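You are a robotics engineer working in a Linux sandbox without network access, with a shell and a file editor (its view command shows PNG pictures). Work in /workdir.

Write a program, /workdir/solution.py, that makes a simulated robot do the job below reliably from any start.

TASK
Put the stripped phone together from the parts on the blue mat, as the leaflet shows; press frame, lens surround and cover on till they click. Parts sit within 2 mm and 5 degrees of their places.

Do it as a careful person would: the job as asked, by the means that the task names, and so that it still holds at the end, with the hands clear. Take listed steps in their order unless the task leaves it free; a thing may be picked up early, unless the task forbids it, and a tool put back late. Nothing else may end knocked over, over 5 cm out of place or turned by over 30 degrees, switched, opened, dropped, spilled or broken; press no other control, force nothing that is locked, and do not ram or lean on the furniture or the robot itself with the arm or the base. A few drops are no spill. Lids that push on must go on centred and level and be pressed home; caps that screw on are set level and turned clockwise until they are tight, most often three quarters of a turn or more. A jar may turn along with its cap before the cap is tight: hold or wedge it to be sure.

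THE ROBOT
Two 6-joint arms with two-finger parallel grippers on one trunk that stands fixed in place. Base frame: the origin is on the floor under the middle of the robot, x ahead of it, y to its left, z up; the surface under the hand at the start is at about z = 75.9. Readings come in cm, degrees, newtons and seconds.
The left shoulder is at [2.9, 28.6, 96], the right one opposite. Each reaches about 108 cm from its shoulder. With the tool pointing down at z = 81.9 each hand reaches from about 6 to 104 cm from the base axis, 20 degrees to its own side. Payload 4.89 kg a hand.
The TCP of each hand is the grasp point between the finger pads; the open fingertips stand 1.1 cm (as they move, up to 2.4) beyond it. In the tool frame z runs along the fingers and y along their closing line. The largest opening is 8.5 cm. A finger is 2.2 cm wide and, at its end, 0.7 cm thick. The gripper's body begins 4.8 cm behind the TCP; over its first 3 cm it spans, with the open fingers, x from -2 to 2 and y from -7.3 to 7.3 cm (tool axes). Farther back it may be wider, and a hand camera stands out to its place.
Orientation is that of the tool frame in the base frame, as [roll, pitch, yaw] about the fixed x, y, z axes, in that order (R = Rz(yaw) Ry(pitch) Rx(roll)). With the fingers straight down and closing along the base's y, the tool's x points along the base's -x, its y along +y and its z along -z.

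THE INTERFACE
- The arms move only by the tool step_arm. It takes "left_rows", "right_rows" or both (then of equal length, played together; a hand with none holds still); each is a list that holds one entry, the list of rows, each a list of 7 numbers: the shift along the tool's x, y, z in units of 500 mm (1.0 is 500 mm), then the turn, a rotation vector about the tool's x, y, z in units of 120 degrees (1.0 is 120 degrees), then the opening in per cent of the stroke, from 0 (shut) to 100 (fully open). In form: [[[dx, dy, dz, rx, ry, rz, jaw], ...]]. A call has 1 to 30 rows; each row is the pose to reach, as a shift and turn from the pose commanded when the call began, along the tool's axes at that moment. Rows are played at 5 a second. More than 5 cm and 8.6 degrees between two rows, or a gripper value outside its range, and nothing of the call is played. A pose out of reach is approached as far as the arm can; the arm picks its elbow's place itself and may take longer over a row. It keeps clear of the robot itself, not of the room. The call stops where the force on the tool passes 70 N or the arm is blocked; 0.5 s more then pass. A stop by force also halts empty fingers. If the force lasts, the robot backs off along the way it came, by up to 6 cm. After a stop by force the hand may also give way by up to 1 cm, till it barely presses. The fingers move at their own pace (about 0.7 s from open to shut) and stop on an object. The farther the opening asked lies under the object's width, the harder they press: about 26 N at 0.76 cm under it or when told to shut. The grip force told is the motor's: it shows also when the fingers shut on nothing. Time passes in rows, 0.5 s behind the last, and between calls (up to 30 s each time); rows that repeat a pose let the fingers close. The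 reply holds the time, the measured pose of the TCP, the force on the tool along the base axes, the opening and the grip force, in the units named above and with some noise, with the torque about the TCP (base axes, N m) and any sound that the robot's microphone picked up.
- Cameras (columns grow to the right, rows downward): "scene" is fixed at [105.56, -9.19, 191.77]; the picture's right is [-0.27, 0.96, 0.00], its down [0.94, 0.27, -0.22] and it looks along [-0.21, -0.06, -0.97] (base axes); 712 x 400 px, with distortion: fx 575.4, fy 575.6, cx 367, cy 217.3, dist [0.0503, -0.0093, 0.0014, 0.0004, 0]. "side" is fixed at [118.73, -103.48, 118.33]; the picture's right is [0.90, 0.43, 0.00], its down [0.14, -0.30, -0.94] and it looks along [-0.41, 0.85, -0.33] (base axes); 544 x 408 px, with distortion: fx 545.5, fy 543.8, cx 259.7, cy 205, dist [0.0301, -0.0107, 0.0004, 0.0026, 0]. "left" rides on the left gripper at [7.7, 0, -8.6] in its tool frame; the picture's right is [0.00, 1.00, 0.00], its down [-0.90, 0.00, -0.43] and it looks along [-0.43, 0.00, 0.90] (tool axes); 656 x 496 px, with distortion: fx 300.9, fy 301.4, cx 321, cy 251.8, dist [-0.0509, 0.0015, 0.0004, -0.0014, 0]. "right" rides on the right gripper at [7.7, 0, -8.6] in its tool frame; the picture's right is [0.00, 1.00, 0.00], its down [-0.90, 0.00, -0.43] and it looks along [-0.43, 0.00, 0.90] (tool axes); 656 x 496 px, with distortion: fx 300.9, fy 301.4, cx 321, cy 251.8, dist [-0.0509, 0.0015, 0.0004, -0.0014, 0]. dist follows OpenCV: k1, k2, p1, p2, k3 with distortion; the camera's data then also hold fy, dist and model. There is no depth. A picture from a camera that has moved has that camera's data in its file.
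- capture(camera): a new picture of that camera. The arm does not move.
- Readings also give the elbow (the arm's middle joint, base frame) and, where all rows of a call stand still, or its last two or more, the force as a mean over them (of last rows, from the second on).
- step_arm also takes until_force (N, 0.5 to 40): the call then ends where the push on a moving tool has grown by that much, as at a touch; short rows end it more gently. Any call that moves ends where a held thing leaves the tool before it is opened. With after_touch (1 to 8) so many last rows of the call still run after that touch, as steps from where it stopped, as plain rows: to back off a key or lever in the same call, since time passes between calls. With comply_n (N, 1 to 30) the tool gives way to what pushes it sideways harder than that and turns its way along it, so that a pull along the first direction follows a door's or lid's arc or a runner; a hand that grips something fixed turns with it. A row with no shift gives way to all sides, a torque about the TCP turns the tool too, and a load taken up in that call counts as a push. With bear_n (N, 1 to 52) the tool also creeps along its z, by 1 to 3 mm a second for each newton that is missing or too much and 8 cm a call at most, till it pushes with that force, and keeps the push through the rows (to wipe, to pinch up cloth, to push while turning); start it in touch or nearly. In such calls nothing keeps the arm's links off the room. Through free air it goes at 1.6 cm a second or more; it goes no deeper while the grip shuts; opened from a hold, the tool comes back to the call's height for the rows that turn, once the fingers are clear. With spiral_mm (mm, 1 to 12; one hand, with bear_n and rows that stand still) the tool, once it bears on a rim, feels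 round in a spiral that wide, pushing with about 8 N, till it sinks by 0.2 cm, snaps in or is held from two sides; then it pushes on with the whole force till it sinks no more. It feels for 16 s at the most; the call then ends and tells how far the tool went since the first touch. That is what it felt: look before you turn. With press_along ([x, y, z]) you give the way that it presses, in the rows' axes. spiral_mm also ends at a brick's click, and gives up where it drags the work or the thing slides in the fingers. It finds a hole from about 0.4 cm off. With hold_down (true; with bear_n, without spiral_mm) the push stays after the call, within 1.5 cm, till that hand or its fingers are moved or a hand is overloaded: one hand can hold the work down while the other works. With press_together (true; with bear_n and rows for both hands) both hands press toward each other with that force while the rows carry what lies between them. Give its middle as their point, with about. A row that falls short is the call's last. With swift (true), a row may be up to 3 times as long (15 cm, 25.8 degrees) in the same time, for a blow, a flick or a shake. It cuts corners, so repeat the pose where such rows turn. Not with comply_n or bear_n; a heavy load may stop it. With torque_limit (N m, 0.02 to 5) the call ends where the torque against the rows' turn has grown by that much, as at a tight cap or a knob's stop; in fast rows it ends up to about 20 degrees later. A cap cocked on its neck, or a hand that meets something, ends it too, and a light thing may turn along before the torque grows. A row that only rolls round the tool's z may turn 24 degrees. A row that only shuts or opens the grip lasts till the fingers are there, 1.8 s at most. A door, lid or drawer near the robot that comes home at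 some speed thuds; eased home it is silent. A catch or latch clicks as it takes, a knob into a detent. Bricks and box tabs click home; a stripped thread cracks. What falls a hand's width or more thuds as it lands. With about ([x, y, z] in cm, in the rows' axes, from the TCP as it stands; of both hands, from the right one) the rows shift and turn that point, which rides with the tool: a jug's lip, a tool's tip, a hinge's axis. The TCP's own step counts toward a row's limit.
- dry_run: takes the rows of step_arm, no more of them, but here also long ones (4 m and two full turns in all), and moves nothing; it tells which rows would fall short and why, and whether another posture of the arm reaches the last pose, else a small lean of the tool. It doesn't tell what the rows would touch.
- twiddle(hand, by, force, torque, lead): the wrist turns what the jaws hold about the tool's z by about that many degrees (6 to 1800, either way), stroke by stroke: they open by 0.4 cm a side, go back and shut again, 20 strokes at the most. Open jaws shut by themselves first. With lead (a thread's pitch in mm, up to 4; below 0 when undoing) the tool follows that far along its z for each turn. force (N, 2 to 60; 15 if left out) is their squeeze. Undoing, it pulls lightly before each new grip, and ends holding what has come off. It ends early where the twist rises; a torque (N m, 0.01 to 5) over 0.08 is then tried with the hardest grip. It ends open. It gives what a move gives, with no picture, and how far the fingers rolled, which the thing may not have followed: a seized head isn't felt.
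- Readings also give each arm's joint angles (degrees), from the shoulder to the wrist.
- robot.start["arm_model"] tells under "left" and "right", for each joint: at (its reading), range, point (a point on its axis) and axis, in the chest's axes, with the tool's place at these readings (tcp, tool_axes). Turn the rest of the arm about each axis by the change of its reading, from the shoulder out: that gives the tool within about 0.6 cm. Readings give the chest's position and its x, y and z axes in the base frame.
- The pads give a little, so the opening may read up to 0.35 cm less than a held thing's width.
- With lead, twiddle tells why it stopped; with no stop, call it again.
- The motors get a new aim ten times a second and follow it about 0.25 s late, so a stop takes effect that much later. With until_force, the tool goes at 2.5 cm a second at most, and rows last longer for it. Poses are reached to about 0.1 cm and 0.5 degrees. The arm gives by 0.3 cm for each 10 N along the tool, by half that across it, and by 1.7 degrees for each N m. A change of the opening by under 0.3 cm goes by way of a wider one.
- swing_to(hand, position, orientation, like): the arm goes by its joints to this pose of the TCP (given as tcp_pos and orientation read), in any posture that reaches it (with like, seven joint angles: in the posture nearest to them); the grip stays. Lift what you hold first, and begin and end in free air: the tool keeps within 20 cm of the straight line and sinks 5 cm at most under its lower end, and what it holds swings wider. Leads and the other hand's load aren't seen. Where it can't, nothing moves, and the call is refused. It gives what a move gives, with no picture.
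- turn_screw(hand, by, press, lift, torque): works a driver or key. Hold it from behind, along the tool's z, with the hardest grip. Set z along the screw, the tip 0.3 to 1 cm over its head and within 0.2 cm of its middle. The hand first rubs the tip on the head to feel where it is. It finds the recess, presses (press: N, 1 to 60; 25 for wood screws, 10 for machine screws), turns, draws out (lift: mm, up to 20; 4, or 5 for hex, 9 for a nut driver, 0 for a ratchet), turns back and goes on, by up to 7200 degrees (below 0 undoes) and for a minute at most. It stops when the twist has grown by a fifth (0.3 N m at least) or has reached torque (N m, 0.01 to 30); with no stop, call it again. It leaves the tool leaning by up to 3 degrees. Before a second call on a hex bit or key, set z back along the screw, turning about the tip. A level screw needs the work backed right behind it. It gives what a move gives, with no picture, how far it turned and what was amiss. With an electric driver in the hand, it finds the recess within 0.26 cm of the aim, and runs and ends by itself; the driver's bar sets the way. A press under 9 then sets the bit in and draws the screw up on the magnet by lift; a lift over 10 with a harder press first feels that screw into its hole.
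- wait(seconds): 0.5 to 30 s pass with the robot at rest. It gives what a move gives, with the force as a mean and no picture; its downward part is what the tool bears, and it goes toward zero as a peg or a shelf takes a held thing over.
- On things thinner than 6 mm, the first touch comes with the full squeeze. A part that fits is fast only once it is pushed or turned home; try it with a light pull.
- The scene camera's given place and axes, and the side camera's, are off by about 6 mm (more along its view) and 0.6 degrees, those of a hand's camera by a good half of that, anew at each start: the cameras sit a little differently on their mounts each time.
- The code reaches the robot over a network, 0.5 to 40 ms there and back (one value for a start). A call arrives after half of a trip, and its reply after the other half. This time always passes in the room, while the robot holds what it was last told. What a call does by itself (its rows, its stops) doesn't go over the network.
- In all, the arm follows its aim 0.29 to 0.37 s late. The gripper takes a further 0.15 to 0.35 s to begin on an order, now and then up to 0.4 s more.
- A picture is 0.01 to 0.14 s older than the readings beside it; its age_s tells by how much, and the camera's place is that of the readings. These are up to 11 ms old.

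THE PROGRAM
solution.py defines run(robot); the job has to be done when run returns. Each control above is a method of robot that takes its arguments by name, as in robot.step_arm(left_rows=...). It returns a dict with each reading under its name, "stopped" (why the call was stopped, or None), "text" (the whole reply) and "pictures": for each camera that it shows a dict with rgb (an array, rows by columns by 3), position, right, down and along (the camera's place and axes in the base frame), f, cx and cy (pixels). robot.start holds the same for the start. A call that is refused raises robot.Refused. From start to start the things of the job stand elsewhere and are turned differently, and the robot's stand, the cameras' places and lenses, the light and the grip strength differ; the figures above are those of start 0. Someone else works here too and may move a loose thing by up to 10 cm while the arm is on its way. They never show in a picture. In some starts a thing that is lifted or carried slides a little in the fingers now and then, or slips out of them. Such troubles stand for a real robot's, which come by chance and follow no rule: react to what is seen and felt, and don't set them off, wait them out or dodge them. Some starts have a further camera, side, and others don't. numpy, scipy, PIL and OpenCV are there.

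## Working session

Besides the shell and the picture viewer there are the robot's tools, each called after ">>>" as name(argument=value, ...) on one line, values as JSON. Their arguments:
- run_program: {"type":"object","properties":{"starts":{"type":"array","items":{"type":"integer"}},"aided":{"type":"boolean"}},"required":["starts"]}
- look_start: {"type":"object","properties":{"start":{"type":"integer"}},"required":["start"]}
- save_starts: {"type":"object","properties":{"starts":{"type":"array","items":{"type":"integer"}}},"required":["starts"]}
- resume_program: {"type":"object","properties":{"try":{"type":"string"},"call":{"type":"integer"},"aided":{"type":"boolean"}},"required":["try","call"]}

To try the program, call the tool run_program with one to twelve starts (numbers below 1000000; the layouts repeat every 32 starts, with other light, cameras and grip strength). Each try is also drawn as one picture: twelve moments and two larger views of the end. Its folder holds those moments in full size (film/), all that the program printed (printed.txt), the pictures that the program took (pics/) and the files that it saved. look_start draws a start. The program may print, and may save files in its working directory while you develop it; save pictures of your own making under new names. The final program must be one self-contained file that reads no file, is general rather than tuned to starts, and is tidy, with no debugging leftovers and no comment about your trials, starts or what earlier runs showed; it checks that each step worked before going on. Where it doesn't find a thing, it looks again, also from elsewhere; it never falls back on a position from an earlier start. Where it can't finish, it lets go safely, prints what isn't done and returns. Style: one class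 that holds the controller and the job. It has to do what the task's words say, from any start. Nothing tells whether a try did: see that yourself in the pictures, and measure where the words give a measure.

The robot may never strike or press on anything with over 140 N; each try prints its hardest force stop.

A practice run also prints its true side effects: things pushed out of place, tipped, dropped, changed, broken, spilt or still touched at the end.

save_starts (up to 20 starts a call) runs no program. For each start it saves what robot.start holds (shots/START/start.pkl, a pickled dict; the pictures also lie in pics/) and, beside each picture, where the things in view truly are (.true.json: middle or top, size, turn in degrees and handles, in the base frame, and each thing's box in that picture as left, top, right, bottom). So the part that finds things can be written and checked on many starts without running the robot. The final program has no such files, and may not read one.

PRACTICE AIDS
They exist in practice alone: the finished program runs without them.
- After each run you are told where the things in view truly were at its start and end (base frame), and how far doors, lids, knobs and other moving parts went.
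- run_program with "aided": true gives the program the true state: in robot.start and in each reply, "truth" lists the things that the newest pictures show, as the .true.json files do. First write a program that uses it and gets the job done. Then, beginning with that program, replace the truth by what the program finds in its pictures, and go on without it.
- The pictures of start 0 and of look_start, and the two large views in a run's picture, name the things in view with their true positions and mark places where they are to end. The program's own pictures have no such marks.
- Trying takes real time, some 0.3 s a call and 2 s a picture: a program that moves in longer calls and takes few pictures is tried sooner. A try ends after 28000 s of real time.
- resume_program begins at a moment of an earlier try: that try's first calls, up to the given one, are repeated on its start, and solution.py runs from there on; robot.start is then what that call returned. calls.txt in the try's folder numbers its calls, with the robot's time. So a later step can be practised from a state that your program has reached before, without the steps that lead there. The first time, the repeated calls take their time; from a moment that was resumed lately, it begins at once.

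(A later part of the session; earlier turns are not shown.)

```bash
cd /workdir; sed -n 830,1250p dev/job_v9.py
```

```text
        underside = self.apply(pose, self.footprint(part) * 0.7)
        sunk = (self.highest([(shape, self.mat) for shape in SOLID], underside) - underside[:, 2]).max()
        if self.on_phone(pose) and part.shapes[0].half_x < 1.5 and sunk > 0.12:
            return True
        place, views = self.earlier
        return (place is not None and np.hypot(*self.offset(place, pose)[:2]) > 1
                and any(self.merit(part, pose, [view], NUDGED)[0] > 0.7 * merit for view in views))

    def locate(self, part, guess, reach=4.5):
        """Looks at a part from three sides, near a guess. Gives its pose, also if it leans, or None."""
        tool = self.grasp(part, self.levelled(guess), plain=True)[0]
        last = self.yaw(self.mat) if tool is None else self.twist(tool)[0]
        inward = self.yaw(self.mat) + np.copysign(90, self.offset(self.mat, guess)[1])
        first = min(last - 90, last + 90, key=lambda twist: abs(twist - inward) + abs(twist) / 10)
        views, poses = [], [guess]
        for twist, distance in zip(np.linspace(first, last, 3), (9, 5.5, 5.5)):
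            target = np.clip(self.offset(self.mat, poses[0])[:3], (-20, -VIEW_HALF, PAD_LEVEL), (20, VIEW_HALF, 0.4))
            tool = self.viewpoint(self.apply(self.mat, target), twist, distance)
            if tool is not None and self.travel(tool, opening=0):
                views.append(self.look())
                if len(views) == 1:
                    poses = self.candidates(part, views[0], self.levelled(guess), reach)
                if not poses:
                    return None
        return self.either_side(part, poses, views, guess) if views else None

    def either_side(self, part, poses, views, guess):
        """The pose of a part, with z pointing down if it has fallen on its face."""
        pose = self.choose(part, poses, views, guess)
        if not (self.fell and part.back) or (pose is not None and self.shows_face(part, pose, views)):
            return pose
        back = self.back_of(part)
        pose = self.choose(back, [self.upright(back, rough) for rough in poses], views, guess)
        if pose is None:
            return None
        if self.shows_face(part, pose, views):
            return self.choose(part, [pose, pose @ self.turn(z=180)], views, guess)
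        return pose @ DOWN

    def back_of(self, part):
        shapes = tuple(shape._replace(z=self.thickness(part)) for shape in part.shapes[:part.back])
        return part._replace(shapes=shapes, turns=max(part.turns, 2))

    def shows_face(self, part, pose, views):
        marks = part._replace(shapes=part.shapes[part.back:])
        return any(self.fit(marks, pose @ self.turn(z=side), views, (0.1, 0.1, 0.1, 1, 1, 1), (2.5, 1.5))[1] > 0.45
                   for side in SIDES[::2])

    def choose(self, part, poses, views, guess):
        """Of the fits from some rough poses, the likeliest that is really the part."""
        fits = [fit for pose in poses for fit in self.refine(part, pose, views)]
        if part.shapes[0].half_y > 2:
            leaning = [fit for fit in fits if self.tilt(fit[1]) > 1]
            if leaning and max(merit for merit, _ in fits) < 0.78:
                fits.append(self.rock(part, max(leaning, key=lambda fit: fit[0]), views))
        fits.sort(key=lambda fit: self.doubt(part, fit[1], guess) - fit[0])
        return next((pose for merit, pose in fits if merit > 0.36 and not self.mistaken(part, pose, merit)), None)

    def find(self, part):
        """Looks for a part where it was last, then all over the mat, then on the phone if it has been carried."""
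        last = self.poses.get(part.name)
        pose = None if last is None else self.locate(part, last)
        if pose is None:
            self.survey()
            if self.poses.get(part.name) is not last:
                pose = self.locate(part, self.poses[part.name])
        if pose is None and self.hold is not None:
            pose = self.locate(part, self.mat, 9) if not self.near_seat(part, last) else last
        return pose

    # ---- taking a part

    def grips(self, part, pose):
        """Ways to grip a part: their cost, the pose of the middle between the fingertips, and the width."""
        body = part.shapes[0]
        depth = np.clip(pose[2, 3] - self.mat[2, 3] - MAT_LEVEL - 0.03, -0.02, 0.3)
        for side in SIDES:
            half_length, half_width = (body.half_y, body.half_x) if side % 180 else (body.half_x, body.half_y)
            if 2 * half_width > STROKE - 0.6:
                continue
            face, cost = pose @ self.turn(z=side), 5 * bool(side % 180)
            seated = self.seat(part) @ self.turn(z=side) @ self.shift(z=2.7) @ DOWN
            detour = abs(self.twist(face @ DOWN)[0]) / 15 + 20 * (not self.allowed(seated))
            slope = np.arcsin(face[2, 1])
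            for roll in np.linspace(0, slope, 1 + int(abs(slope) / 0.06)):
                cos, sin = np.cos(roll), abs(np.sin(roll))
                tips = body.z / 2 * cos - half_width * sin - body.z + part.tips
                for along in np.linspace(-1, 1, 7) * max(0.9, 0.7 * half_length):
                    yield (cost + detour + 60 * sin + 2 * abs(along), face @ self.shift(along, 0, body.z / 2)
                           @ self.turn(x=-np.degrees(roll)) @ self.shift(z=tips), 2 * half_width * cos + body.z * sin)
            for lean in range(10, 60, 5):
                rise, height = np.tan(np.radians(lean)), depth + body.z / 2
                corner = (min(height / rise, 2 * FINGER_HALF) - height * rise) / 2
                for skew in range(-30, 31, 10) if half_width < 1.5 else (0,):
                    cos, sin = np.cos(np.radians(skew)), abs(np.sin(np.radians(skew)))
                    yield (cost + 30 + 1.5 * abs(skew), face @ self.turn(z=skew) @ self.shift(corner, 0, -depth)
                           @ self.turn(y=lean) @ self.shift(-FINGER_HALF), 2 * (half_width * cos + half_length * sin))

    def grasp(self, part, pose, plain=False):
        """The best pose of the tool to grip a part, the width there, and by how much other things keep it up."""
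        costs, tips, widths = (np.array(column) for column in zip(*self.grips(part, pose)))
        costs += [self.tilt(tip) for tip in tips]
        lifts = np.zeros(len(costs))
        if not plain:
            corners = np.array([self.apply(tip, self.fingers(width, FINGER_GAP)) for tip, width in zip(tips, widths)])
            lifts = np.maximum((self.ground(corners, part, 0.05) - corners[..., 2]).max(axis=1), 0)
            costs += 100 * lifts + 300 * np.maximum(lifts - 0.12, 0)
            for failed in self.failed_grasps:
                costs += 15 * (np.abs(tips - failed)[:, :3].max(axis=(1, 2)) < 0.4)
        for index in np.argsort(costs):
            tool = tips[index] @ self.shift(z=self.fingertip(widths[index])) @ DOWN
            if self.allowed(tool):
                return tool, widths[index], lifts[index]
        return None, None, np.inf

    def lower_fingers(self, tool, opening, lift):
        """Sinks the fingers beside a part from a height, till they are at a pose or touch something."""
        self.disturbed |= self.on_phone(tool)
        if not self.travel(self.shift(z=lift + 0.5) @ tool, opening=opening):
            return False
        return self.feel(tool[2, 3] + 0.1, TOUCH) or self.settle(tool, 0.12, 0.03)

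    def pick(self, part, pose):
        """Grips a part and lifts it. Tells whether it is in the hand."""
        tool, width, lift = self.grasp(part, pose)
        if tool is None or not self.lower_fingers(tool, width + 2 * FINGER_GAP, lift):
            return False
        hold = np.linalg.inv(tool) @ pose
        hold[::2, 3] = (np.linalg.inv(self.tool()) @ pose)[::2, 3]
        short = max(self.tool()[2, 3] - tool[2, 3], lift)
        narrow = min(width, 2 * np.abs(hold[1, :2]).round() @ (part.shapes[0].half_x, part.shapes[0].half_y))
        if short < lift + 0.25:
            self.grip(narrow - (0.65 if short < 0.12 else 0.35))
            if self.reading["left_finger_force"] > 3 and narrow - 0.3 < self.width() < width + 0.3:
                self.held, self.hold = part, hold
                if self.go(self.shift(z=1.0) @ self.aim, step=0.4):
                    self.check_hold()
                    return True
        self.failed_grasps.append(tool @ DOWN @ self.shift(z=-self.fingertip(width)))
        self.let_go()
        return False

    def pusher(self, edge, face):
        """The pose of the shut fingertips just behind a point of an edge, to push it along the x of a face."""
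        start = edge - (FINGER_THICK + FINGER_GAP) * face[:3, 0]
        twist = self.yaw(face) % 180 - 90
        for tips in self.leanings(start, twist, 31):
            tips[2, 3] += edge[2] - self.apply(tips, self.fingers(0))[:, 2].min()
            if self.allowed(tips @ self.shift(z=self.fingertip(0)) @ DOWN):
                return tips
        return None

    def shoves(self, part, pose):
        """Ways to push a part with the shut fingers, at its edge or in a large hole: cost, tool pose and stretch."""
        body = part.shapes[0]
        halves = body.half_x, body.half_y, 0
        holes = [shape for shape in part.shapes if shape.kind == "hole" and shape.half_y > 1.3]
        asides = (0, -0.45, 0.45, -0.9, 0.9) if body.half_y > 2 else (0,)
        for way, side in zip(np.array([(1, 0, 0), (0, 1, 0), (-1, 0, 0), (0, -1, 0)]), SIDES):
            face = self.turn(z=self.yaw(pose) + side)
            tried = sum(10 if np.hypot(*self.offset(place, pose)[:2]) > 0.6 else 35
                        for heading, place in self.shoved if face[:3, 0] @ heading > 0.8)
            front = self.apply(pose, (way + np.outer(np.linspace(-0.55, 0.55, 7), way[[1, 0, 2]])) * halves)
            edges = [(way * (hole.half_x, hole.half_y, 0) + (hole.x, hole.y, 0), 0) for hole in holes]
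            edges += [((aside * way[[1, 0, 2]] - way) * halves, aside) for aside in asides]
            for edge, aside in edges:
                tips, lift, cramped = self.pusher(self.apply(pose, edge), face), -0.15, np.inf
                for distance in np.arange(0.5, 8.1, 0.5) if tips is not None else ():
                    stretch = distance * face[:3, 0]
                    corners, moved = self.apply(tips, self.fingers(0)) + stretch, self.shift(*stretch) @ pose
                    lift = max(lift, (self.ground(corners, part, 0.1) - corners[:, 2]).max() + 0.04)
                    tool = self.shift(z=lift) @ tips @ self.shift(z=self.fingertip(0)) @ DOWN
                    if (lift > 0.6 * body.z or (self.ground(front + stretch, part) > front[:, 2] + 0.15).any()
                            or self.outside(MAT, self.offset(self.mat, moved)) > -2
                            or not self.allowed(self.shift(*stretch) @ tool)):
                        break
                    just_before, cramped = cramped, self.grasp(part, moved)[2]
                    effort = tried + 12 * abs(aside) + (distance if distance > 1 else 20 - distance)
                    yield effort + 50 * np.minimum((just_before, cramped), 0.5).sum(), tool, stretch

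    def make_room(self, part, pose):
        """Pushes a part along if there is no room to grip it, or gripping fails again. Tells whether it did so."""
        cramped = self.grasp(part, pose)[2]
        if len(self.failed_grasps) < (3 if cramped < 0.08 else cramped < 0.2 or len(self.shoved) % 4 == 3):
            return False
        _, tool, stretch = min(self.shoves(part, pose), key=lambda shove: shove[0], default=(None,) * 3)
        if tool is None:
            return False
        length, pushed = np.linalg.norm(stretch), -FINGER_GAP
        heading = stretch / length
        if self.lower_fingers(tool, 0, part.shapes[0].z + 0.15):
            while (pushed < length - 0.1 and np.hypot(*self.force()[:2]) < 4
                   and self.go(self.shift(*(0.2 * heading)) @ self.aim, rest=2)):
                pushed += 0.2
            self.poses[part.name] = self.shift(*(pushed / 2 * heading)) @ pose
            self.go(self.shift(*(-0.3 * heading)) @ self.aim, rest=0)
        self.shoved.append((heading, pose))
        self.failed_grasps = []
        return True

    def check_hold(self, again=False):
        """Sees how the part sits in the fingers; a large one also shows if it has slid or tipped.

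        Over the phone, edges behind the part can mislead the fit, so what is known is kept while it still fits.
        """
        view, across = self.look(), np.abs(self.hold[1, :2])
        known = view.tool @ self.hold
        if again and self.fit(self.held, known, [view], FIXED, (1.5,))[1] > 0.72:
            return
        pose, share = self.fit(self.held, known, [view], (*(0.3 - 0.27 * across), 0.02, *(0.1 + 0.4 * across), 0.5))
        if share < 0.72 and self.held.shapes[0].half_x > 1.5:
            slid = self.fit(self.held, known, [view], (1, 1, 1, *(0.1 + 10 * across), 1), (12, 8, 4, 2.5, 1.5))
            if slid[1] > share + 0.15:
                pose, share = slid
        if share > 0.55:
            self.hold = np.linalg.inv(view.tool) @ pose

    def let_go(self):
        if self.held:
            self.poses[self.held.name], self.held = self.resting(self.held, self.tool() @ self.hold), None
        self.grip(self.width() + 0.6)
        self.go(self.shift(z=1.0) @ self.aim, step=0.5, rest=0)

    def free_spot(self):
        """Where the held part can lie flat and within easy reach: on the bare mat on its way, or else on a pad."""
        part, here = self.held, self.levelled(self.tool() @ self.hold, 0.0)
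        places = self.apply(self.mat, [(x, y, MAT_LEVEL) for x in np.arange(-11, 11.1, 0.5) for y in range(-22, 23)])
        body = self.footprint(part, 3 + int(1.5 * part.shapes[0].half_y)) @ here[:3, :3].T
        fingers = self.fingers(2 * part.shapes[0].half_y, FINGER_GAP) @ here[:3, :3].T
        points = places[:, None] + np.vstack([body, fingers])
        costs = sum(weight * (self.ground(points, part, margin) > points[..., 2] + 0.03).any(axis=1)
                    for margin, weight in ((0.3, 1000), (0.8, 6), (1.5, 3)))
        costs += 1000 * (self.outside(MAT, self.apply(np.linalg.inv(self.mat), points)) > -0.4).any(axis=1)
        costs = costs + sum(np.linalg.norm((places - end[:3, 3])[:, :2], axis=1) for end in (here, self.seat(part)))
        spots = [self.shift(*(place - here[:3, 3])) @ here for place in places[costs.argsort()[:(costs < 1000).sum()]]]
        spots += [pose for pad, pose in self.pads if pad in self.pads_of(part)]
        spots += [spot @ self.turn(z=180) for spot in spots]
        return next((spot for spot in spots if self.allowed(spot @ np.linalg.inv(self.hold))
                     and self.posture(spot @ self.shift(z=3) @ DOWN)[0] > 1.5), self.resting(part, here))

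    def set_down(self):
        """Lays the held part down flat, to be gripped anew."""
        tool = self.free_spot() @ np.linalg.inv(self.hold)
        if self.travel(self.shift(z=self.fingers_stop(tool) + 0.4) @ tool):
            self.feel(tool[2, 3] - 0.3, TOUCH)
        self.let_go()

    def turn_over(self, part, pose):
        """Takes a part that lies on its face and tips it over the edge of the fixture onto the mat."""
        back, self.poses[part.name] = self.back_of(part), pose
        if not self.make_room(back, pose) and self.pick(back, pose):
            edge = self.mat @ self.shift(y=0.15 - FIXTURE.half_y)
            edge[2, 3] = self.ground(edge[:3, 3], part, 2.5) + 0.45
            tool = edge @ np.linalg.inv(self.hold)
            if self.tilt(tool) < 35 and self.allowed(tool) and self.travel(tool):
                self.let_go()

    def fingers_stop(self, tool):
        """How far above a pose of the tool the fingertips meet what is under them."""
        corners = self.apply(tool, (0, 0, self.fingertip(self.width())) - self.fingers(self.width(), -0.1))
        return max(0.0, (self.ground(corners, self.held) - corners[:, 2]).max())

    # ---- putting a part in

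    def measure(self, part):
        """Looks at what is to carry a part, from above the seat, and updates its pose. Tells whether it is clear."""
        base = part.base
        self.travel(self.seat(part) @ self.shift(1.5, 0, 4.8) @ DOWN, opening=STROKE)
        view = self.look()
        pose, share = self.fit_widely(base, self.poses[base.name], [view], SLIDING)
        if share > 0.45:
            self.poses[base.name] = pose
        self.earlier = self.earlier or (self.poses.get(part.name), [*self.overview, view])
        return share > 0.7

    def follow_phone(self):
        """Looks for the phone from higher up. Tells whether it has been moved, and with it all that is on the mat."""
        part = next((part for part in (FRAME, BATTERY, BOARD) if part.name in self.done), CHASSIS)
        last = self.poses[part.name]
        self.travel(self.mat @ self.shift(0, 0, 14) @ DOWN)
        views = [self.look()]
        for _, rough in self.search(part, views[0], last, 11, 30)[:1]:
            merit, pose = self.merit(part, self.fit_widely(part, rough, views, SLIDING)[0], views, SLIDING)
            if merit > 0.5 and np.hypot(*self.offset(last, pose)[:2]) > 0.4:
                move = pose @ np.linalg.inv(last)
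                self.mat = move @ self.mat
                self.pads = [(pad, move @ place) for pad, place in self.pads]
                self.poses = {name: move @ place for name, place in self.poses.items()}
                return True
        return False

    def seating(self):
        """The pose of the tool that puts the held part in its seat, if the hand is upright and reaches there."""
        tool = self.seat(self.held) @ np.linalg.inv(self.hold)
        return tool if self.tilt(tool) < 5 and self.allowed(tool) else None

    def put_in(self):
        """Lowers the held part into its seat as far as the fingers go, and lets go. Tells whether it got there."""
        part = self.held
        if self.seating() is None or not self.travel(self.shift(z=part.rim + 0.9) @ self.seating()):
            return False
        self.check_hold(again=True)
        tool = self.seating()
        if tool is None or not self.settle(self.shift(z=part.rim + 0.25) @ tool, 0.06, 0.15):
            return False
        self.settle(self.shift(z=self.fingers_stop(tool) - 0.08) @ tool, 0.03, 0.1)
        self.let_go()
        self.poses[part.name] = self.seat(part)
        return True

    def touch(self, pose, spot, force):
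        """Sets the shut fingers on a spot of a part that is thought to lie at a pose. Gives how much higher it is."""
        top = self.apply(pose, spot)
        tool = self.shift(*top) @ self.turn(z=self.yaw(self.mat)) @ self.shift(z=self.fingertip(0)) @ DOWN
        if self.opening or np.abs(self.offset(tool, self.aim)[:2]).max() > 0.1 or self.push() > 2 * force:
            self.ease_off()
            self.travel(self.shift(z=0.5) @ tool, opening=0)
        self.feel(tool[2, 3] - 0.25 - force / STIFFNESS, force)
        return self.tip_height() - top[2]

    def press(self, part):
        """Presses a part home, harder only till it clicks. Gives how high it stands, and whether it is in."""
        due = [other for other in LEAFLET[LEAFLET.index(part)::-1] if other.clicks] if part.clicks else []
        height = self.touch(self.seat(part), part.presses[0], TOUCH)
        if height < 0.2 and self.catches < len(due):
            for other, spot in [(other, spot) for other in due for spot in other.presses]:
                if self.catches < len(due):
                    self.press_on(other, spot, len(due))
            height = self.touch(self.seat(part), part.presses[0], TOUCH)
        self.ease_off()
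        return height, abs(height) < FLUSH * (1.5 if part.clicks else 1) and self.catches >= len(due)

    def press_on(self, part, spot, catches):
        """Presses on a spot of a part with growing force, till so many catches hold."""
        self.touch(self.seat(part), spot, TOUCH)
        for force in (5, 8, 12, 18):
            if self.catches < catches:
                self.feel(self.aim[2, 3] - 0.5, force)

    def slide(self, part, pose):
        """Drags a part that lies at a pose to its seat with the fingertips, and rubs it round till it sinks in."""
        self.touch(pose, part.presses[0], 3.5)
        end = self.levelled(self.seat(part), 0.0) @ np.linalg.inv(self.levelled(pose, 0.0)) @ self.aim
        angles = np.arange(1, 25) * np.pi / 4
        spiral = [self.shift(*(0.016 * angle * np.array([np.cos(angle), np.sin(angle)]))) @ end for angle in angles]
        self.go(end, *spiral, end, step=0.25)
        self.ease_off()
        self.poses[part.name] = self.seat(part)

    def install(self, part):
        """Takes a part from wherever it lies to its seat, over again till it is felt to be in."""
        self.failed_grasps, self.shoved, slides, proud = [], [], 0, False
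        self.earlier, self.hold, self.fell = None, None, False
        for _ in range(30):
            if self.held:
                self.set_down()
            if not self.measure(part) and self.follow_phone():
                continue
            pose = self.locate(part, self.seat(part), 1.2) if proud else self.find(part)
            if pose is None and proud:
                pose = self.seat(part) @ self.shift(z=part.rim / 2)
            proud = False
            if pose is None:
                continue
            if pose[2, 2] < 0:
                self.turn_over(part, pose @ DOWN)
                continue
            self.poses[part.name] = pose
            if self.near_seat(part, pose) and slides < 2:
                slides += 1
                self.slide(part, pose)
            elif self.make_room(part, pose):
                continue
            elif self.pick(part, pose) and self.put_in():
                slides = 0
            else:
                if self.failed_grasps and not self.held and len(self.failed_grasps) % 3 == 0:
                    self.survey()
                continue
            height, home = self.press(part)
            if not home and height > -FLUSH:
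                self.slide(part, self.seat(part))
                height, home = self.press(part)
            if home:
                self.done.append(part.name)
                return True
            proud = height > -FLUSH
        return False

    def assemble(self):
        """Goes by the leaflet. If the fingers had to reach into the chassis, its parts are felt again at the end."""
        if not self.find_chassis():
            return
        self.survey()
        inner = LEAFLET[:LEAFLET.index(FRAME)]
        for _ in range(2 * len(LEAFLET)):
            if self.disturbed and self.loose()[:1] == [FRAME]:
                self.done = [part.name for part in inner if self.press(part)[1]]
                self.disturbed = False
            if not self.loose() or not self.install(self.loose()[0]):
                break

    def withdraw(self):
        """Lays down what is still held and takes the hand away."""
        if self.held:
            self.set_down()
        if self.mat is not None:
            self.travel(self.mat @ self.shift(-10, 5, 22) @ DOWN, opening=STROKE)

    def run(self):
        for stage in (self.assemble, self.withdraw):
            try:
                stage()
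            except self.robot.Refused as refusal:
                print(f"The robot refused a call: {refusal}")
        missing = [part.name for part in self.loose()]
        print("Not in place: " + ", ".join(missing) + "." if missing else "The phone is put together.")


def run(robot):
    PhoneRebuild(robot).run()
```

```bash
cd /workdir; diff dev/job_v7.py dev/job_v8.py; cat dev/exp_drops.py; cat dev/plan.json; cat /tmp/drops.sh; cat /tmp/inner.py; ls runs; df -h /workdir | tail -1
```

```text
275a276
>             print(f"The {self.held.name} slipped out of the fingers; looking for it.")
750c751,756
<         """Poses near the guess at which a view may show the part, level or else leaning on something."""
---
>         """Poses near the guess at which a view may show the part, level or else leaning on something.
> 
>         The phone and its fixture have much that looks like a small part, so more poses are kept there.
>         """
>         large, near = part.shapes[0].half_y > 2, self.on_phone(guess, 2.5)
>         cluttered = near and not large
752,759c758,766
<         found = [pair for z in heights for pair in self.search(part, view, self.shift(z=z) @ guess, reach)[:3]]
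<         large = part.shapes[0].half_y > 2
<         if max((score for score, _ in found), default=0) < (0.9 if large and self.hold is not None else 0.55):
<             swing = 32 if large else 180
<             for z in heights[1:]:
<                 for lean in (-24, -12, 12, 24):
<                     for turn in (self.turn(x=lean), self.turn(y=lean)):
<                         found += self.search(part, view, self.shift(z=z - 0.3) @ guess @ turn, reach, swing)[:1]
---
>         found = [pair for z in heights
>                  for pair in self.search(part, view, self.shift(z=z) @ guess, reach)[:6 if cluttered else 3]]
>         sure = 0.9 if self.hold is not None and (large or near) else 0.55
>         if max((score for score, _ in found), default=0) < sure:
>             turns = [turn for lean in (-24, -12, 12, 24) for turn in (self.turn(x=lean), self.turn(y=lean))]
>             for plane in [self.shift(z=z - 0.3) @ guess @ turn for z in heights[1:] for turn in turns]:
>                 found += self.search(part, view, plane, reach, 32 if large else 180)[:1]
>             for plane in self.slopes(part, guess) if cluttered else ():
>                 found += self.search(part, view, plane, (reach, 1.5))[:1]
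761c768
<                  if score > 0.22 and (self.on_phone(guess, 2.5) or not self.on_phone(pose))]
---
>                  if score > 0.22 and (near or not self.on_phone(pose))]
763c770,785
<         return [self.upright(part, pose) for score, pose in found[:8] if score > found[0][0] - 0.3]
---
>         poses = [self.upright(part, pose) for score, pose in found if cluttered or score > found[0][0] - 0.3]
>         return self.distinct(poses, view)[:16] if cluttered else poses[:8]
> 
>     def distinct(self, poses, view):
>         """Of the poses that a view shows at one place, the first two."""
>         pixels = np.array([self.project(view, pose[:3, 3]) for pose in poses])
>         return [pose for index, pose in enumerate(poses)
>                 if (np.linalg.norm(pixels[:index] - pixels[index], axis=1) < 10).sum() < 2]
> 
>     def slopes(self, part, guess):
>         """The planes in which a part may stand against the side of the fixture, if it fell near there."""
>         x, y = self.offset(self.mat, guess)[:2]
>         edge = self.mat @ self.shift(x, np.copysign(FIXTURE.half_y, y), FIXTURE.z)
>         return [edge @ self.turn(x=np.copysign(lean, -y)) for lean in range(32, 70, 8)
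>                 if abs(y) > FIXTURE.half_y - 2
>                 and 2 * part.shapes[0].half_y * np.sin(np.radians(lean)) > FIXTURE.z - MAT_LEVEL - 0.1]
768,769c790,791
<         sunk = (self.ground(underside, part) - underside[:, 2]).max()
<         misfit = max(-sunk, 0, 0 if self.on_phone(pose) else sunk - part.hollow)
---
>         sunk = self.ground(underside, part) - underside[:, 2]
>         misfit = max(0, -sunk.max(), np.percentile(sunk, 97) - (1.0 if self.on_phone(pose) else part.hollow))
959,960c981,982
<                     if distance > 1:
<                         yield distance + tried + 50 * np.minimum((just_before, cramped), 0.5).sum(), tool, stretch
---
>                     effort = tried + (distance if distance > 1 else 20 - distance)
>                     yield effort + 50 * np.minimum((just_before, cramped), 0.5).sum(), tool, stretch
import re
PLAN = json.load(open('/workdir/dev/plan.json'))
plan = PLAN[re.search(r'start(\d+)', os.getcwd())[1]]
J.find_chassis(); J.survey()
J.say('PLAN', plan)
pending = []
put_in = J.put_in
def dropping():
    part = J.held
    if not pending or J.seating() is None: return put_in()
    x, y, yaw = pending.pop(0)
    spot = J.mat @ J.shift(x, y, 0) @ J.turn(z=yaw)
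    pts = np.vstack([J.apply(spot, J.footprint(part)), J.apply(spot, J.fingers(J.width()))])
    spot[2, 3] = max(J.ground(pts, part, 2.5).max(), J.mat[2, 3] + PAD_LEVEL + 0.3) + 0.45
    J.travel(spot @ np.linalg.inv(J.hold))
    J.say('DROP', part.name, x, y, yaw, J.rel(spot)[2])
    J.let_go(); J.fell = True
    return False
J._dropping = dropping
type(J).put_in = lambda s: s._dropping()
for name, drops in plan:
    pending[:] = drops
    J.say('FETCHED after', J.install(NAMES[name]))
J.withdraw()
{"10": [["battery", [[-1.4, -6.4, 0], [-1.5, -7.5, 0]]]], "2": [["battery", [[-1.4, -6.5, 0], [-1.2, -5.6, 0]]]], "5": [["battery", [[-1.3, -6.3, 0], [-1.3, -6.7, 0], [-1.8, -8.6, 0]]]], "25": [["battery", [[-1.2, -6.4, 0], [-1.2, -5.7, 0]]]], "6": [["inner frame", []], ["lens surround", [[3.2, -4.5, 0], [2.5, -5.1, 0]]]], "11": [["inner frame", []], ["lens surround", [[2.5, -5.3, 0], [3, -4.8, 0]]]], "9": [["inner frame", []], ["lens surround", [[3, -4.9, 0]]]], "22": [["loudspeaker", [[-4.8, -4.3, 0], [-4.6, -4.7, 0]]]], "3": [["loudspeaker", [[-4.6, -4.9, 0], [-5, -3.8, 0]]]], "38": [["socket board", [[-4.5, -5.3, 0], [-4.8, -4.3, 0]]]], "14": [["socket board", [[-4.8, -4.6, 0], [-4.6, -5.0, 0]]]], "4": [["logic board", []], ["large camera", [[7, -4.8, 0], [7.1, -5.1, 0]]]]}#!/bin/bash
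cd /workdir/runs; for d in "$@"; do echo "### $d"
grep -E "DROP|FETCH|MAKE_ROOM.*True|PICK|SET_DOWN|LOST|TEXT|locate|Trace|Error|PRESS|SURVEY|TURN_OVER" $d/log.txt | sed -E 's/^ *\[[0-9]+\] *//; s/ +/ /g; s/np.float64\((-?[0-9]\.[0-9]{2})[0-9]*/\1/; s/logic board|small camera|large camera|socket board|vibration motor|loudspeaker|battery|inner frame|lens surround|cover//; s/locate +-> \[ *([-0-9]+\.?[0-9]?)[0-9]* +([-0-9]+\.?[0-9]?)[0-9]* +([-0-9]+\.?[0-9]?)[0-9]* +([-0-9]+)\.[0-9]* +([-0-9]+)\.[0-9]* +([-0-9]+).*/(\1,\2,\3 r\4,\5,\6)/; s/TEXT stopped in row.*held thing left.*/<left>/; /hardest press of base.*stops so far: [0-9]+$/d; s/TEXT None heard: //; s/TEXT (.{40}).*/<\1>/; s/PICK +-> True/P/; s/PICK +-> False/p-FAIL/; s/SET_DOWN.*/D/; s/TURN_OVER.*/TURN/; s/locate +-> None None/none/; s/SURVEY.*/survey/; s/!!! LOST.*/LOST/; s/MAKE_ROOM.*/SHOVE/; s/FETCHED after/OK/; s/^DROP +([-0-9.]+) ([-0-9.]+).*/\n DROP \1,\2:/' | tr '\n' ' ' | sed 's/ DROP/\n  DROP/g' | cut -c1-900; echo; done
import sys,glob,json,numpy as np,cv2
sys.path.insert(0,'/workdir/dev')
from job import *
P=PhoneRebuild
mount=P.shift(7.68,0,-8.58)@P.turn(y=-25.47)@P.turn(z=90)
tiles=[]
for d in sorted(glob.glob(f'/workdir/runs/{sys.argv[1]}_start*'),key=lambda s:int(s.split('start')[-1])):
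    L=[]
    for f in sorted(glob.glob(d+'/pics/*_left.json')):
        j=json.load(open(f)); c=P.shift(*j['position']); c[:3,:3]=np.column_stack([j[a] for a in('right','down','along')])
        L.append((f,(c@np.linalg.inv(mount))[:3,3]))
    # measure(COVER) is the last picture at 1.5 ahead of the middle; measure(FRAME) is 0.62 lower at the same x,y
    pos=np.array([p for _,p in L])
    pick=None
    for i in range(len(L)-1,0,-1):
        m=[k for k in range(i) if np.hypot(*(pos[k]-pos[i])[:2])<0.35 and 0.4<pos[i][2]-pos[k][2]<0.9 and abs(pos[k][2]-82.9)<0.4]
        if m: pick=m[-1]; break
    im=cv2.imread(L[pick][0][:-5]+'.png')
    im=cv2.rotate(im[20:420,200:450],cv2.ROTATE_90_CLOCKWISE)
    cv2.putText(im,d.split('_')[-1]+f' pic {pick}/{len(L)}',(4,14),0,0.5,(0,255,255),1)
    tiles.append(im)
while len(tiles)%3: tiles.append(tiles[0]*0)
cv2.imwrite('/tmp/inner.png',np.vstack([np.hstack(tiles[i:i+3]) for i in range(0,len(tiles),3)]))
004_start0
005_start5
006_start5
007_start5
008_start5
009_start5
010_start5
011_start5
012_start5
013_start5
014_start5
015_start5
016_start12
016_start13
016_start19
016_start27
017_start0
017_start1
017_start12
017_start13
017_start19
017_start24
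017_start27
017_start5
018_start0
018_start1
018_start10
018_start12
018_start13
018_start19
018_start25
018_start5
019_start0
019_start10
019_start13
019_start14
019_start19
019_start2
019_start25
019_start3
019_start7
019_start9
021_start36
021_start38
021_start62
022_start38
023_start38
024_start38
025_start10
025_start11
025_start14
025_start15
025_start2
025_start22
025_start25
025_start3
025_start38
025_start4
025_start6
025_start8
026_start36
027_start64
027_start65
027_start66
027_start67
027_start69
027_start70
027_start71
027_start72
027_start73
027_start74
027_start75
027_start76
028_start77
028_start78
028_start79
028_start80
028_start81
028_start82
028_start84
028_start85
028_start86
028_start87
028_start89
028_start90
029_start10
029_start11
029_start14
029_start15
029_start2
029_start22
029_start25
029_start3
029_start38
029_start4
029_start6
029_start8
030_start100
030_start101
030_start102
030_start91
030_start92
030_start93
030_start94
030_start95
030_start96
030_start97
030_start98
030_start99
031_start10
031_start11
031_start14
031_start15
031_start2
031_start22
031_start25
031_start3
031_start38
031_start4
031_start6
031_start8
032_start10
032_start11
032_start14
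032_start2
032_start22
032_start25
032_start3
032_start38
032_start4
032_start5
032_start6
032_start9
/dev/vda        252G  9.7G   72G  12% /
```

```bash
cd /workdir; cat dev/dbg.py; cat /tmp/replay.py; cat /tmp/t_reg.py; cat /tmp/edlib.py
```

```text
# ======== debug wrapper (development only)
import pickle, time, json, os, sys, traceback
np.set_printoptions(suppress=True, precision=3, linewidth=220)
CFG = json.load(open('/workdir/dev/cfg.json'))
def log(*a):
    with open('log.txt', 'a') as f: f.write(' '.join(str(x) for x in a) + '\n')
class Proxy:
    def __init__(s, r): s.r = r; s.start = r.start; s.Refused = r.Refused; s.n = 0; s.last = None; s.truth = r.start.get('truth'); s.hook = None
    def __getattr__(s, name):
        f = getattr(s.r, name)
        def call(**kw):
            if s.hook and name == 'step_arm': s.hook(kw)
            out = f(**kw); s.n += 1
            if out.get('truth'): s.truth = out['truth']
            if name != 'capture':
                with open('steps.txt', 'a') as h:
                    h.write(f"{s.n} t={out.get('clock')} p={out.get('left_tcp_pos')} o={out.get('left_orientation')} F={out.get('left_mean force', out.get('left_force'))} M={out.get('left_moment')} w={out.get('left_grip_width')} g={out.get('left_finger_force')} from={np.round(s.job.aim[:3,3]-s.job.bias,2)} rows={len(kw.get('left_rows',[[]])[0])}\n")
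                extra = [l for l in out['text'].split('\n') if not any(l.startswith(k) for k in ('left_', 'right_', 'clock', 'chest', 'left joints allow', "right joints allow", "head pan"))]
                extra = ' | '.join(l for l in extra if l.strip())
                if out['stopped'] or extra: log(f'  [{s.n}] TEXT', out['stopped'], extra[:400])
            return out
        return call
NAMES = {p.name: p for p in LEAFLET}
class Debug(PhoneRebuild):
    depth = 0
    def rel(s, pose):
        return None if pose is None else (s.offset(s.mat, pose) if s.mat is not None else s.offset(np.eye(4), pose))
    def say(s, *a): log(f'[{s.robot.n}]' + ' ' * s.depth, *a)
    def look(s):
        v = s._view = super().look(); s.k = s.robot.n
        pickle.dump(dict(view=(v.rgb.astype(np.uint8), *v[1:]), state=s.state(), truth=s.robot.truth), open(f'v{s.k:04d}.pkl', 'wb'))
        if s.robot.truth and s.mat is not None:
            things = s.robot.truth['things'] if isinstance(s.robot.truth, dict) else s.robot.truth
            cur = {t['name']: (t['centre'], t.get('yaw'), t.get('tilt'), t.get('foot_top_z')) for t in things if 'size' in t}
            old = s.__dict__.setdefault('_truth', {})
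            for k, t in cur.items():
                if k in old and old[k] != t: s.say('   TRUTH', k, t)
            old.update(cur)
        return v
    def state(s):
        d = {k: v for k, v in s.__dict__.items() if k not in ('robot', 'reading', 'depth', 'overview', 'earlier') and not k.startswith('_')}
        return d | {'pads': [(tuple(a), b) for a, b in s.pads], 'held': s.held and s.held.name}
    def fit(s, part, pose, views, spread, *a, **k):
        p, share = super().fit(part, pose, views, spread, *a, **k)
        if not s.quiet: s.say(f'fit {part.name} v{s.k} n={len(views)} share={share:.2f}', s.rel(p), 'moved', s.offset(pose, p))
        s._fit = part, p, views[-1]
        return p, share
    quiet = 0
    def fit_widely(s, part, pose, views, spread):
        s.quiet += 1; p, share = super().fit_widely(part, pose, views, spread); s.quiet -= 1
        s.say(f'fitw {part.name} v{s.k} share={share:.2f}', s.rel(p), 'moved', s.offset(pose, p)); s._fit = part, p, views[-1]
        return p, share
    def reconcile(s, *a):
        r = super().reconcile(*a); s.say('fix', s.offset(np.eye(4), s.mount_fix), 'pose', s.offset(np.eye(4), r)); return r
    def mistaken(s, part, pose, merit):
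        s.quiet += 1; r = super().mistaken(part, pose, merit); s.quiet -= 1
        s.say(f'VETO {merit:.2f}' if r else f'accept {merit:.2f}', s.rel(pose)); return r
    def draw(s, part=None, p=None, v=None):
        if part is None: part, p, v = s._fit
        pts = s.contour(part, p, v)[0]
        if len(pts):
            px = s.project(v, s.apply(p, pts)); lo = np.maximum(px.min(0) - 25, 0).astype(int); hi = (px.max(0) + 25).astype(int)
            im = v.rgb[lo[1]:hi[1], lo[0]:hi[0], ::-1].astype(np.uint8); z = max(1, int(640 / max(im.shape)))
            im = cv2.resize(im, None, fx=z, fy=z, interpolation=cv2.INTER_CUBIC)
            for q in px: cv2.circle(im, tuple(np.rint(((q - lo + .5) * z - .5) * 16).astype(int).tolist()), 14, (0, 0, 255), -1, cv2.LINE_AA, 4)
            cv2.imwrite(f'f{s.k:04d}_{part.name.replace(" ", "_")}.jpg', im)
    def measure(s, part):
        r = super().measure(part); s.draw(); return r
    def check_hold(s, **k):
        r = super().check_hold(**k); s.draw(); s.say('hold', s.offset(DOWN, s.hold) if s.held else None); return r
    def locate(s, part, guess, *a):
        s.depth += 1; r = super().locate(part, guess, *a); s.depth -= 1
        if r is not None: s.draw(part, r, s._view)
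        s.say('locate', part.name, '->', s.rel(r), None if r is None else r[:3, 3]); return r
    def refine(s, *a):
        s.quiet += 1; r = super().refine(*a); s.quiet -= 1; b = max(r, key=lambda f: f[0]); s.say(f'refine {b[0]:.2f}', s.rel(b[1])); return r
    def rock(s, *a):
        s.quiet += 1; r = super().rock(*a); s.quiet -= 1; s.say(f'rock {r[0]:.2f}', s.rel(r[1])); return r
    def search(s, part, view, plane, *a, **k):
        f = super().search(part, view, plane, *a, **k)
        if s.tilt(plane) < 1: s.say(f'search {part.name}', *[f'{sc:.2f}@{s.rel(p)[[0,1,2,5]].round(1)}' for sc, p in f[:3]])
        return f
    def grasp(s, part, pose, plain=False):
        r = super().grasp(part, pose, plain)
        if not plain and not s.quiet: s.say('grasp', None if r[0] is None else (s.offset(pose, r[0] @ DOWN), round(float(r[1]), 2), round(float(r[2]), 2)))
        return r
    def make_room(s, *a):
        s.quiet += 1; r = super().make_room(*a); s.quiet -= 1
        if r: s.say('MAKE_ROOM', a[0].name, '-> True', s.rel(s.poses[a[0].name])[:2])
        return r
    def settle(s, goal, *a, **k):
        n = s.robot.n; r = super().settle(goal, *a, **k)
        s.say(f'settle x{s.robot.n-n} err', s.tool()[:3, 3] - goal[:3, 3], s.offset(goal, s.tool())[3:], f'F={s.push():.1f}'); return r
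    def feel(s, lowest, force, *a, **k):
        n = s.robot.n; r = super().feel(lowest, force, *a, **k)
        s.say(f'feel({force}) {r} x{s.robot.n-n} tips={s.tip_height()-s.mat[2,3]:.3f} at', s.rel(s.tool())[:2], s.reading.get('left_mean force'), 'catches', s.catches); return r
    def grip(s, o, *a, **k):
        r = super().grip(o, *a, **k); s.say(f'grip {o:.2f} -> {s.width()} g={s.reading["left_finger_force"]} F={s.reading.get("left_mean force")} tips={s.tip_height()-s.mat[2,3]:.3f}'); return r
    def attend(s):
        held = s.held; r = super().attend()
        if held and not s.held: s.say('!!! LOST', held.name, s.rel(s.poses[held.name]))
        return r
    def install(s, part):
        pickle.dump(dict(state=s.state(), overview=[(v.rgb.astype(np.uint8), *v[1:]) for v in s.overview], n=s.robot.n, start={k: v for k, v in s.robot.start.items() if k != 'pictures'}), open(f'state_{LEAFLET.index(part)}.pkl', 'wb'))
        s.say('=== INSTALL', part.name, 't', s.reading['clock'])
        if CFG.get('stop') == LEAFLET.index(part): return False
        return super().install(part)
def wrap(name):
    def method(s, *a, **k):
        s.depth += 1; r = getattr(super(Debug, s), name)(*a, **k); s.depth -= 1
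        shown = s.rel(r) if isinstance(r, np.ndarray) and r.shape == (4, 4) else r
        s.say(name.upper(), getattr(a[0], 'name', '') if a else '', '->', shown); return r
    setattr(Debug, name, method)
for name in CFG['wrap']:
    if hasattr(PhoneRebuild, name): wrap(name)
def run(robot):
    t = time.time(); P = Proxy(robot)
    try:
        if CFG.get('resume'):
            d = pickle.load(open(CFG['resume'], 'rb')); P.start = d['start']; P.n = d['n']
            J = Debug(P); P.job = J; J.__dict__.update(d['state']); J.pads = [(Shape(*a), b) for a, b in J.pads]; J.held = NAMES.get(J.held)
            J.overview = [View(np.float32(v[0]), *v[1:]) for v in d.get('overview', [])]
            if 'left_tcp_pos' in robot.start: J.reading = robot.start
            else: J.go()
            if CFG.get('exp'):
                exec(open(CFG['exp']).read(), globals() | {'J': J})
            else:
                for part in J.loose():
                    if not J.install(part): break
                J.withdraw()
        else:
            J = Debug(P); P.job = J
            if CFG.get('exp'): exec(open(CFG['exp']).read(), globals() | {'J': J})
            else: J.run()
    except Exception:
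        log(traceback.format_exc()); print(traceback.format_exc()[-600:])
    print('calls', P.n, 'clock', J.reading['clock'], 'catches', J.catches, f'real {time.time()-t:.0f}s')
import sys,pickle,glob,re,numpy as np,importlib
sys.path.insert(0,'/workdir/dev')
np.set_printoptions(suppress=True, precision=2, linewidth=200)
import job
from job import *
NAMES={p.name:p for p in (*LEAFLET,CHASSIS)}
TN={'logic board':'logic board','large camera':'large camera','small camera':'small camera','socket board':'socket board','loudspeaker':'phone loudspeaker','vibration motor':'vibration motor','battery':'phone battery','inner frame':'inner frame','lens surround':'lens surround','cover':'teal phone cover','chassis':'phone chassis'}
class R: pass
def load(d,k):
    x=pickle.load(open(f'/workdir/runs/{d}/v{k:04d}.pkl','rb')); v=x['view']
    return View(np.float32(v[0]),*v[1:]),x['state'],x.get('truth')
def mk(d,state,cls=PhoneRebuild):
    r=R(); r.start=pickle.load(open(f'/workdir/shots/{int(d.split("start")[1])%32}/start.pkl','rb'))
    J=cls(r); J.__dict__.update(state); J.pads=[(Shape(*a),b) for a,b in J.pads]; J.held=NAMES.get(J.held); return J
def true_of(truth,name):
    if not truth: return None
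    th=truth['things'] if isinstance(truth,dict) else truth
    return next(((t['centre'],t['yaw']+90,t['tilt']) for t in th if t['name']==TN[name]),None)
def keys(d): return [int(f[-8:-4]) for f in sorted(glob.glob(f'/workdir/runs/{d}/v*.pkl'))]
# regression: every locate of the logged runs in which the part had been carried and let go or lost
from t_tilt import *
import io
def earlier(d,name,k):
    L=open(f'/workdir/runs/{d}/log.txt').read(); K=keys(d)
    sv=int(re.search(r'\[(\d+)\] SURVEY',L)[1]); i=K.index(sv)
    first=int(re.search(r'\[(\d+)\] locate '+name,L)[1]); m=load(d,K[K.index(first)-3])
    return m[1]['poses'][name],[load(d,q)[0] for q in K[i-2:i+1]]+[m[0]]
bad=n=0
for d in sys.argv[1:]:
  for name in [p.name for p in LEAFLET if p.shapes[0].half_y<2 or os.environ.get('ALL')]:
    part=NAMES[name]; old=None
    for k,vs in cases(d,name):
        t=true_of(vs[-1][2],name); st=vs[0][1]
        if t is None or t==old or st['hold'] is None: continue
        old=t; J=mk(d,st); views=[v[0] for v in vs]; guess=J.poses[name]; J.earlier=earlier(d,name,k)
        rel=J.offset(J.mat,J.shift(*t[0]))
        if not J.on_phone(J.shift(*t[0]),3) and t[2]<3: continue
        if np.hypot(*(guess[:2,3]-t[0][:2]))>4.5: continue
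        p=J.choose(part,J.candidates(part,views[0],J.levelled(guess),4.5),views,guess); n+=1
        e=None if p is None else J.apply(p,(0,0,part.shapes[0].z/2))-t[0]
        ok=p is not None and abs(J.tilt(p)-min(t[2],180-t[2]))<2.5 and abs(e).max()<0.25
        if not ok: bad+=1; print(d,k,name,rel[:3],t[2],'->',None if p is None else (round(J.tilt(p),1),e),flush=True)
print('cases',n,'bad',bad)
p='/workdir/dev/job.py'; s=open(p).read()
def rep(a,b,n=1):
    global s
    assert s.count(a)==n,(s.count(a),a); s=s.replace(a,b)
def between(a,b,new):
    global s
    i=s.index(a); j=s.index(b,i); s=s[:i]+new+s[j:]
def save():
    open(p,'w').write(s)
    for i,l in enumerate(s.split('\n')):
        if len(l)>120: print('long',i+1,len(l))
```

```bash
cd /workdir; /tmp/drops.sh 032_start9 032_start11 032_start22 032_start4 032_start10; ls runs/032_start9 | head -30; grep -n -A8 "DROP" runs/032_start9/log.txt | head -30
```

```text
### 032_start9
survey (-0.0,12.7,-0.8 r-0,-0,-0) P snap PRESS  -> (-0.00), True) OK True (-4.4,-20.8,-0.8 r0,0,-0) P  
  DROP 3,-4.9: none survey (7.2,-9.5,0.8 r0,180,-0) p-FAIL TURN none survey none none none survey none none none survey (7.2,-9.5,0.8 r0,179,0) p-FAIL TURN none survey none none none survey none none none survey (7.2,-9.6,0.8 r0,179,0) p-FAIL TURN none survey none none none survey (7.3,-9.7,0.6 r1,179,-0) SHOVE TURN none survey none none none survey none none none survey (7.2,-9.6,0.7 r0,179,-0) p-FAIL TURN none survey none none none survey (7.2,-9.5,0.8 r-0,-179,-0) p-FAIL TURN none survey none none none survey (7.2,-9.6,0.7 r2,179,0) p-FAIL TURN none survey (7.1,-10.1,0.4 r-0,180,-0) SHOVE TURN none survey none none (7.1,-9.5,0.8 r0,179,0) p-FAIL TURN none survey none none none survey none none none survey none none none survey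 none none none survey none none none survey none none none survey none none none survey none none none survey none none none survey none none OK False 

### 032_start11
survey (-0.0,12.8,-0.8 r0,0,-0) P snap PRESS  -> (-0.00), True) OK True (-4.4,-20.8,-0.8 r0,0,0) P  
  DROP 2.5,-5.3: (2.2,-5.1,-0.6 r47,1,-0) P D (1.4,9.9,-1.6 r0,-0,-0) P  
  DROP 3,-4.8: none survey none (1.2,-0.2,-0.1 r4,169,-44) p-FAIL TURN none survey none none none survey none none none survey none (1.8,3.3,-1.0 r0,179,-0) p-FAIL TURN none survey none none none survey none none none survey none none none survey none none none survey none none none survey none none none survey none none none survey none (1.2,-0.2,-0.1 r5,169,-45) p-FAIL TURN none survey none none none survey none none none survey none none none survey none none none survey none none none survey none none none survey none none none survey none none none survey none none none survey none (1.2,-0.2,-0.1 r6,168,-45) p-FAIL TURN none survey none (1.2,-0.2,-0.2 r5,168,-45) p-FAIL TURN none survey none none none survey none none none survey none none none survey none (1.3,-0.2,-0.1 r3,170,-45) p-FAIL TURN OK False 

### 032_start22
survey (2.5,-26.2,-0.8 r0,0,-0) P D (-10.0,-10.0,-1.6 r0,0,-0) P  
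  DROP -4.8,-4.3: (-4.8,-6.6,-1.6 r-1,-179,-0) P TURN (-0.5,-6.6,-1.6 r0,0,-22) P  
  DROP -4.6,-4.7: none survey none none survey none none survey none none survey (2.1,1.9,0.0 r127,127,-0) p-FAIL TURN none survey none none survey none none survey none none survey none none survey (-6.4,1.8,0.4 r6,169,10) p-FAIL TURN none survey PRESS  -> (-0.31), np.False_) none survey PRESS  -> (-0.37), np.False_) none survey p-FAIL survey none survey p-FAIL none survey p-FAIL none survey p-FAIL survey none survey p-FAIL none survey p-FAIL none survey p-FAIL survey none survey p-FAIL none survey p-FAIL none survey p-FAIL survey (-6.8,2.1,0.3 r0,180,0) SHOVE TURN none survey p-FAIL none survey p-FAIL none survey p-FAIL survey (-3.8,1.7,-0.0 r-0,-0,-90) p-FAIL OK False 

### 032_start4
survey (7.8,-12.9,-0.8 r0,0,-0) P PRESS  -> (0.02), True) OK True (8.5,-20.7,-0.8 r-0,0,-0) P D (4.4,-8.9,-1.6 r0,0,-0) P  
  DROP 7,-4.8: none survey none (-9.4,1.9,-1.9 r5,169,8) p-FAIL TURN (-6.6,2.1,0.1 r-0,180,-0) SHOVE TURN none survey (8.6,-25.8,-1.6 r-16,179,0) P TURN (0.0,-7.1,-1.6 r8,179,0) P TURN (-0.5,-5.8,-1.6 r-61,169,-0) p-FAIL TURN (-0.5,-5.9,-1.6 r-61,169,-0) p-FAIL TURN (-0.6,-5.8,-1.4 r-59,169,0) p-FAIL TURN (-0.3,-6.1,-1.6 r54,-171,0) SHOVE TURN (-0.2,-5.9,-1.6 r-61,169,0) p-FAIL TURN (-0.1,-6.1,-1.6 r-36,176,-0) P TURN (-0.1,-4.3,-0.0 r-1,-167,10) P TURN (0.4,-6.0,-1.6 r0,-0,20) P  
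  DROP 7.1,-5.1: none survey (8.3,-5.3,-1.1 r-10,179,-0) p-FAIL TURN (7.0,-5.7,-1.6 r-9,179,-0) P TURN (-0.7,-5.8,-1.6 r-0,0,0) P PRESS  -> (0.01), True) OK True 

### 032_start10
survey (-2.5,-12.4,-0.8 r-0,-0,-0) P  
  DROP -1.4,-6.4: (-1.3,-6.4,-0.7 r16,0,-1) SHOVE (-1.3,-6.4,-0.7 r16,0,-1) SHOVE (-1.3,-6.4,-0.7 r15,0,-1) SHOVE (-0.1,-6.5,-0.7 r16,0,-1) p-FAIL (-0.1,-6.3,-0.6 r13,0,-1) SHOVE (-1.3,-6.5,-0.7 r15,0,-1) SHOVE (0.2,-6.5,-0.7 r16,0,-0) SHOVE (0.2,-6.5,-0.7 r16,0,-0) SHOVE (1.2,-6.6,-0.7 r15,0,-0) p-FAIL (1.2,-6.5,-0.7 r13,0,-0) SHOVE (-1.3,-6.5,-0.7 r15,-0,-0) SHOVE (-1.3,-6.6,-0.7 r16,-0,-0) SHOVE (0.5,-6.7,-0.8 r15,-0,-0) SHOVE (-1.3,-6.7,-0.8 r15,-0,-0) p-FAIL (-1.3,-6.7,-0.8 r15,-0,-0) SHOVE (-1.3,-6.7,-0.7 r15,0,-0) SHOVE (0.2,-6.8,-0.8 r15,-0,-0) SHOVE (1.2,-6.9,-0.8 r14,-0,0) SHOVE (1.2,-6.9,-0.7 r14,-0,0) p-FAIL (1.2,-7.0,-0.8 r14,-0,0) SHOVE (1.2,-6.6,-0.7 r15,-0,0) SHOVE (-1.3,-6.5,-0.7 r16,0,-0) SHOVE (-1.3,-6.5,-0.7 r15,-0,-0) SHOVE (-0.3,-6.5,-0.7 r15,0,-0) LOST p-FAIL (-0.3,-6.6,-0.8 r15,-0,-0) SHOVE (-1.3,-6.5,-0.7 r13,0,0) SHOVE (-1.3,-6.6,-0.7 r15,-0,0) SHOVE (-0.0,-6.6,

calls.txt
f0031_chassis.jpg
f0037_inner_frame.jpg
f0045_inner_frame.jpg
f0047_inner_frame.jpg
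f0061_inner_frame.jpg
f0067_lens_surround.jpg
f0075_lens_surround.jpg
f0080_inner_frame.jpg
f0109_inner_frame.jpg
f0137_inner_frame.jpg
f0165_inner_frame.jpg
f0197_inner_frame.jpg
f0223_inner_frame.jpg
f0249_inner_frame.jpg
f0280_inner_frame.jpg
f0306_inner_frame.jpg
f0347_inner_frame.jpg
f0373_inner_frame.jpg
f0399_inner_frame.jpg
f0428_inner_frame.jpg
f0454_inner_frame.jpg
f0485_inner_frame.jpg
f0511_inner_frame.jpg
f0541_inner_frame.jpg
f0581_inner_frame.jpg
f0607_inner_frame.jpg
f0626_inner_frame.jpg
f0652_inner_frame.jpg
f0678_inner_frame.jpg
95:[76] DROP lens surround 3 -4.9 0 1.0149042856753994
96-[77] grip 3.21 -> 3.19 g=0.3 F=[-0.1, 0.02, -0.13] tips=1.047
97-[80]    TRUTH lens surround ([85.6, 14.0, 77.7], -90.0, 63, [76.4, 79.0])
98-[80] fitw inner frame v80 share=0.96 [ 0.001  0.028 -0.07   0.    -0.    -0.074] moved [ 0.031  0.01   0.    -0.    -0.     0.004]
99-[82]  search lens surround 0.18@[  2.1  -0.8  -1.6 -85.2] 0.17@[ 5.1 -0.9 -1.6 89.8] 0.15@[   1.8   -3.4   -1.6 -175.2]
100-[82]  search lens surround 0.19@[  2.   -0.9  -0.8 -90.2] 0.17@[  1.8  -3.3  -0.8 179.8] 0.16@[ 5.  -0.7 -0.8 89.8]
101-[82]  search lens surround 0.19@[  2.   -0.8  -0.2 -90.2] 0.17@[ 0.7 -9.4 -0.2 -0.2] 0.15@[  1.8  -3.2  -0.2 179.8]
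102-[82]  search lens surround 0.25@[  7.3  -9.4   0.4 -10.2] 0.22@[ 0.8 -9.3  0.4 -0.2] 0.18@[  -0.7   -9.3    0.4 -170.2]
103-[86]  refine 0.14 [ 6.514 -8.663  2.408 -0.    -0.     0.703]
```

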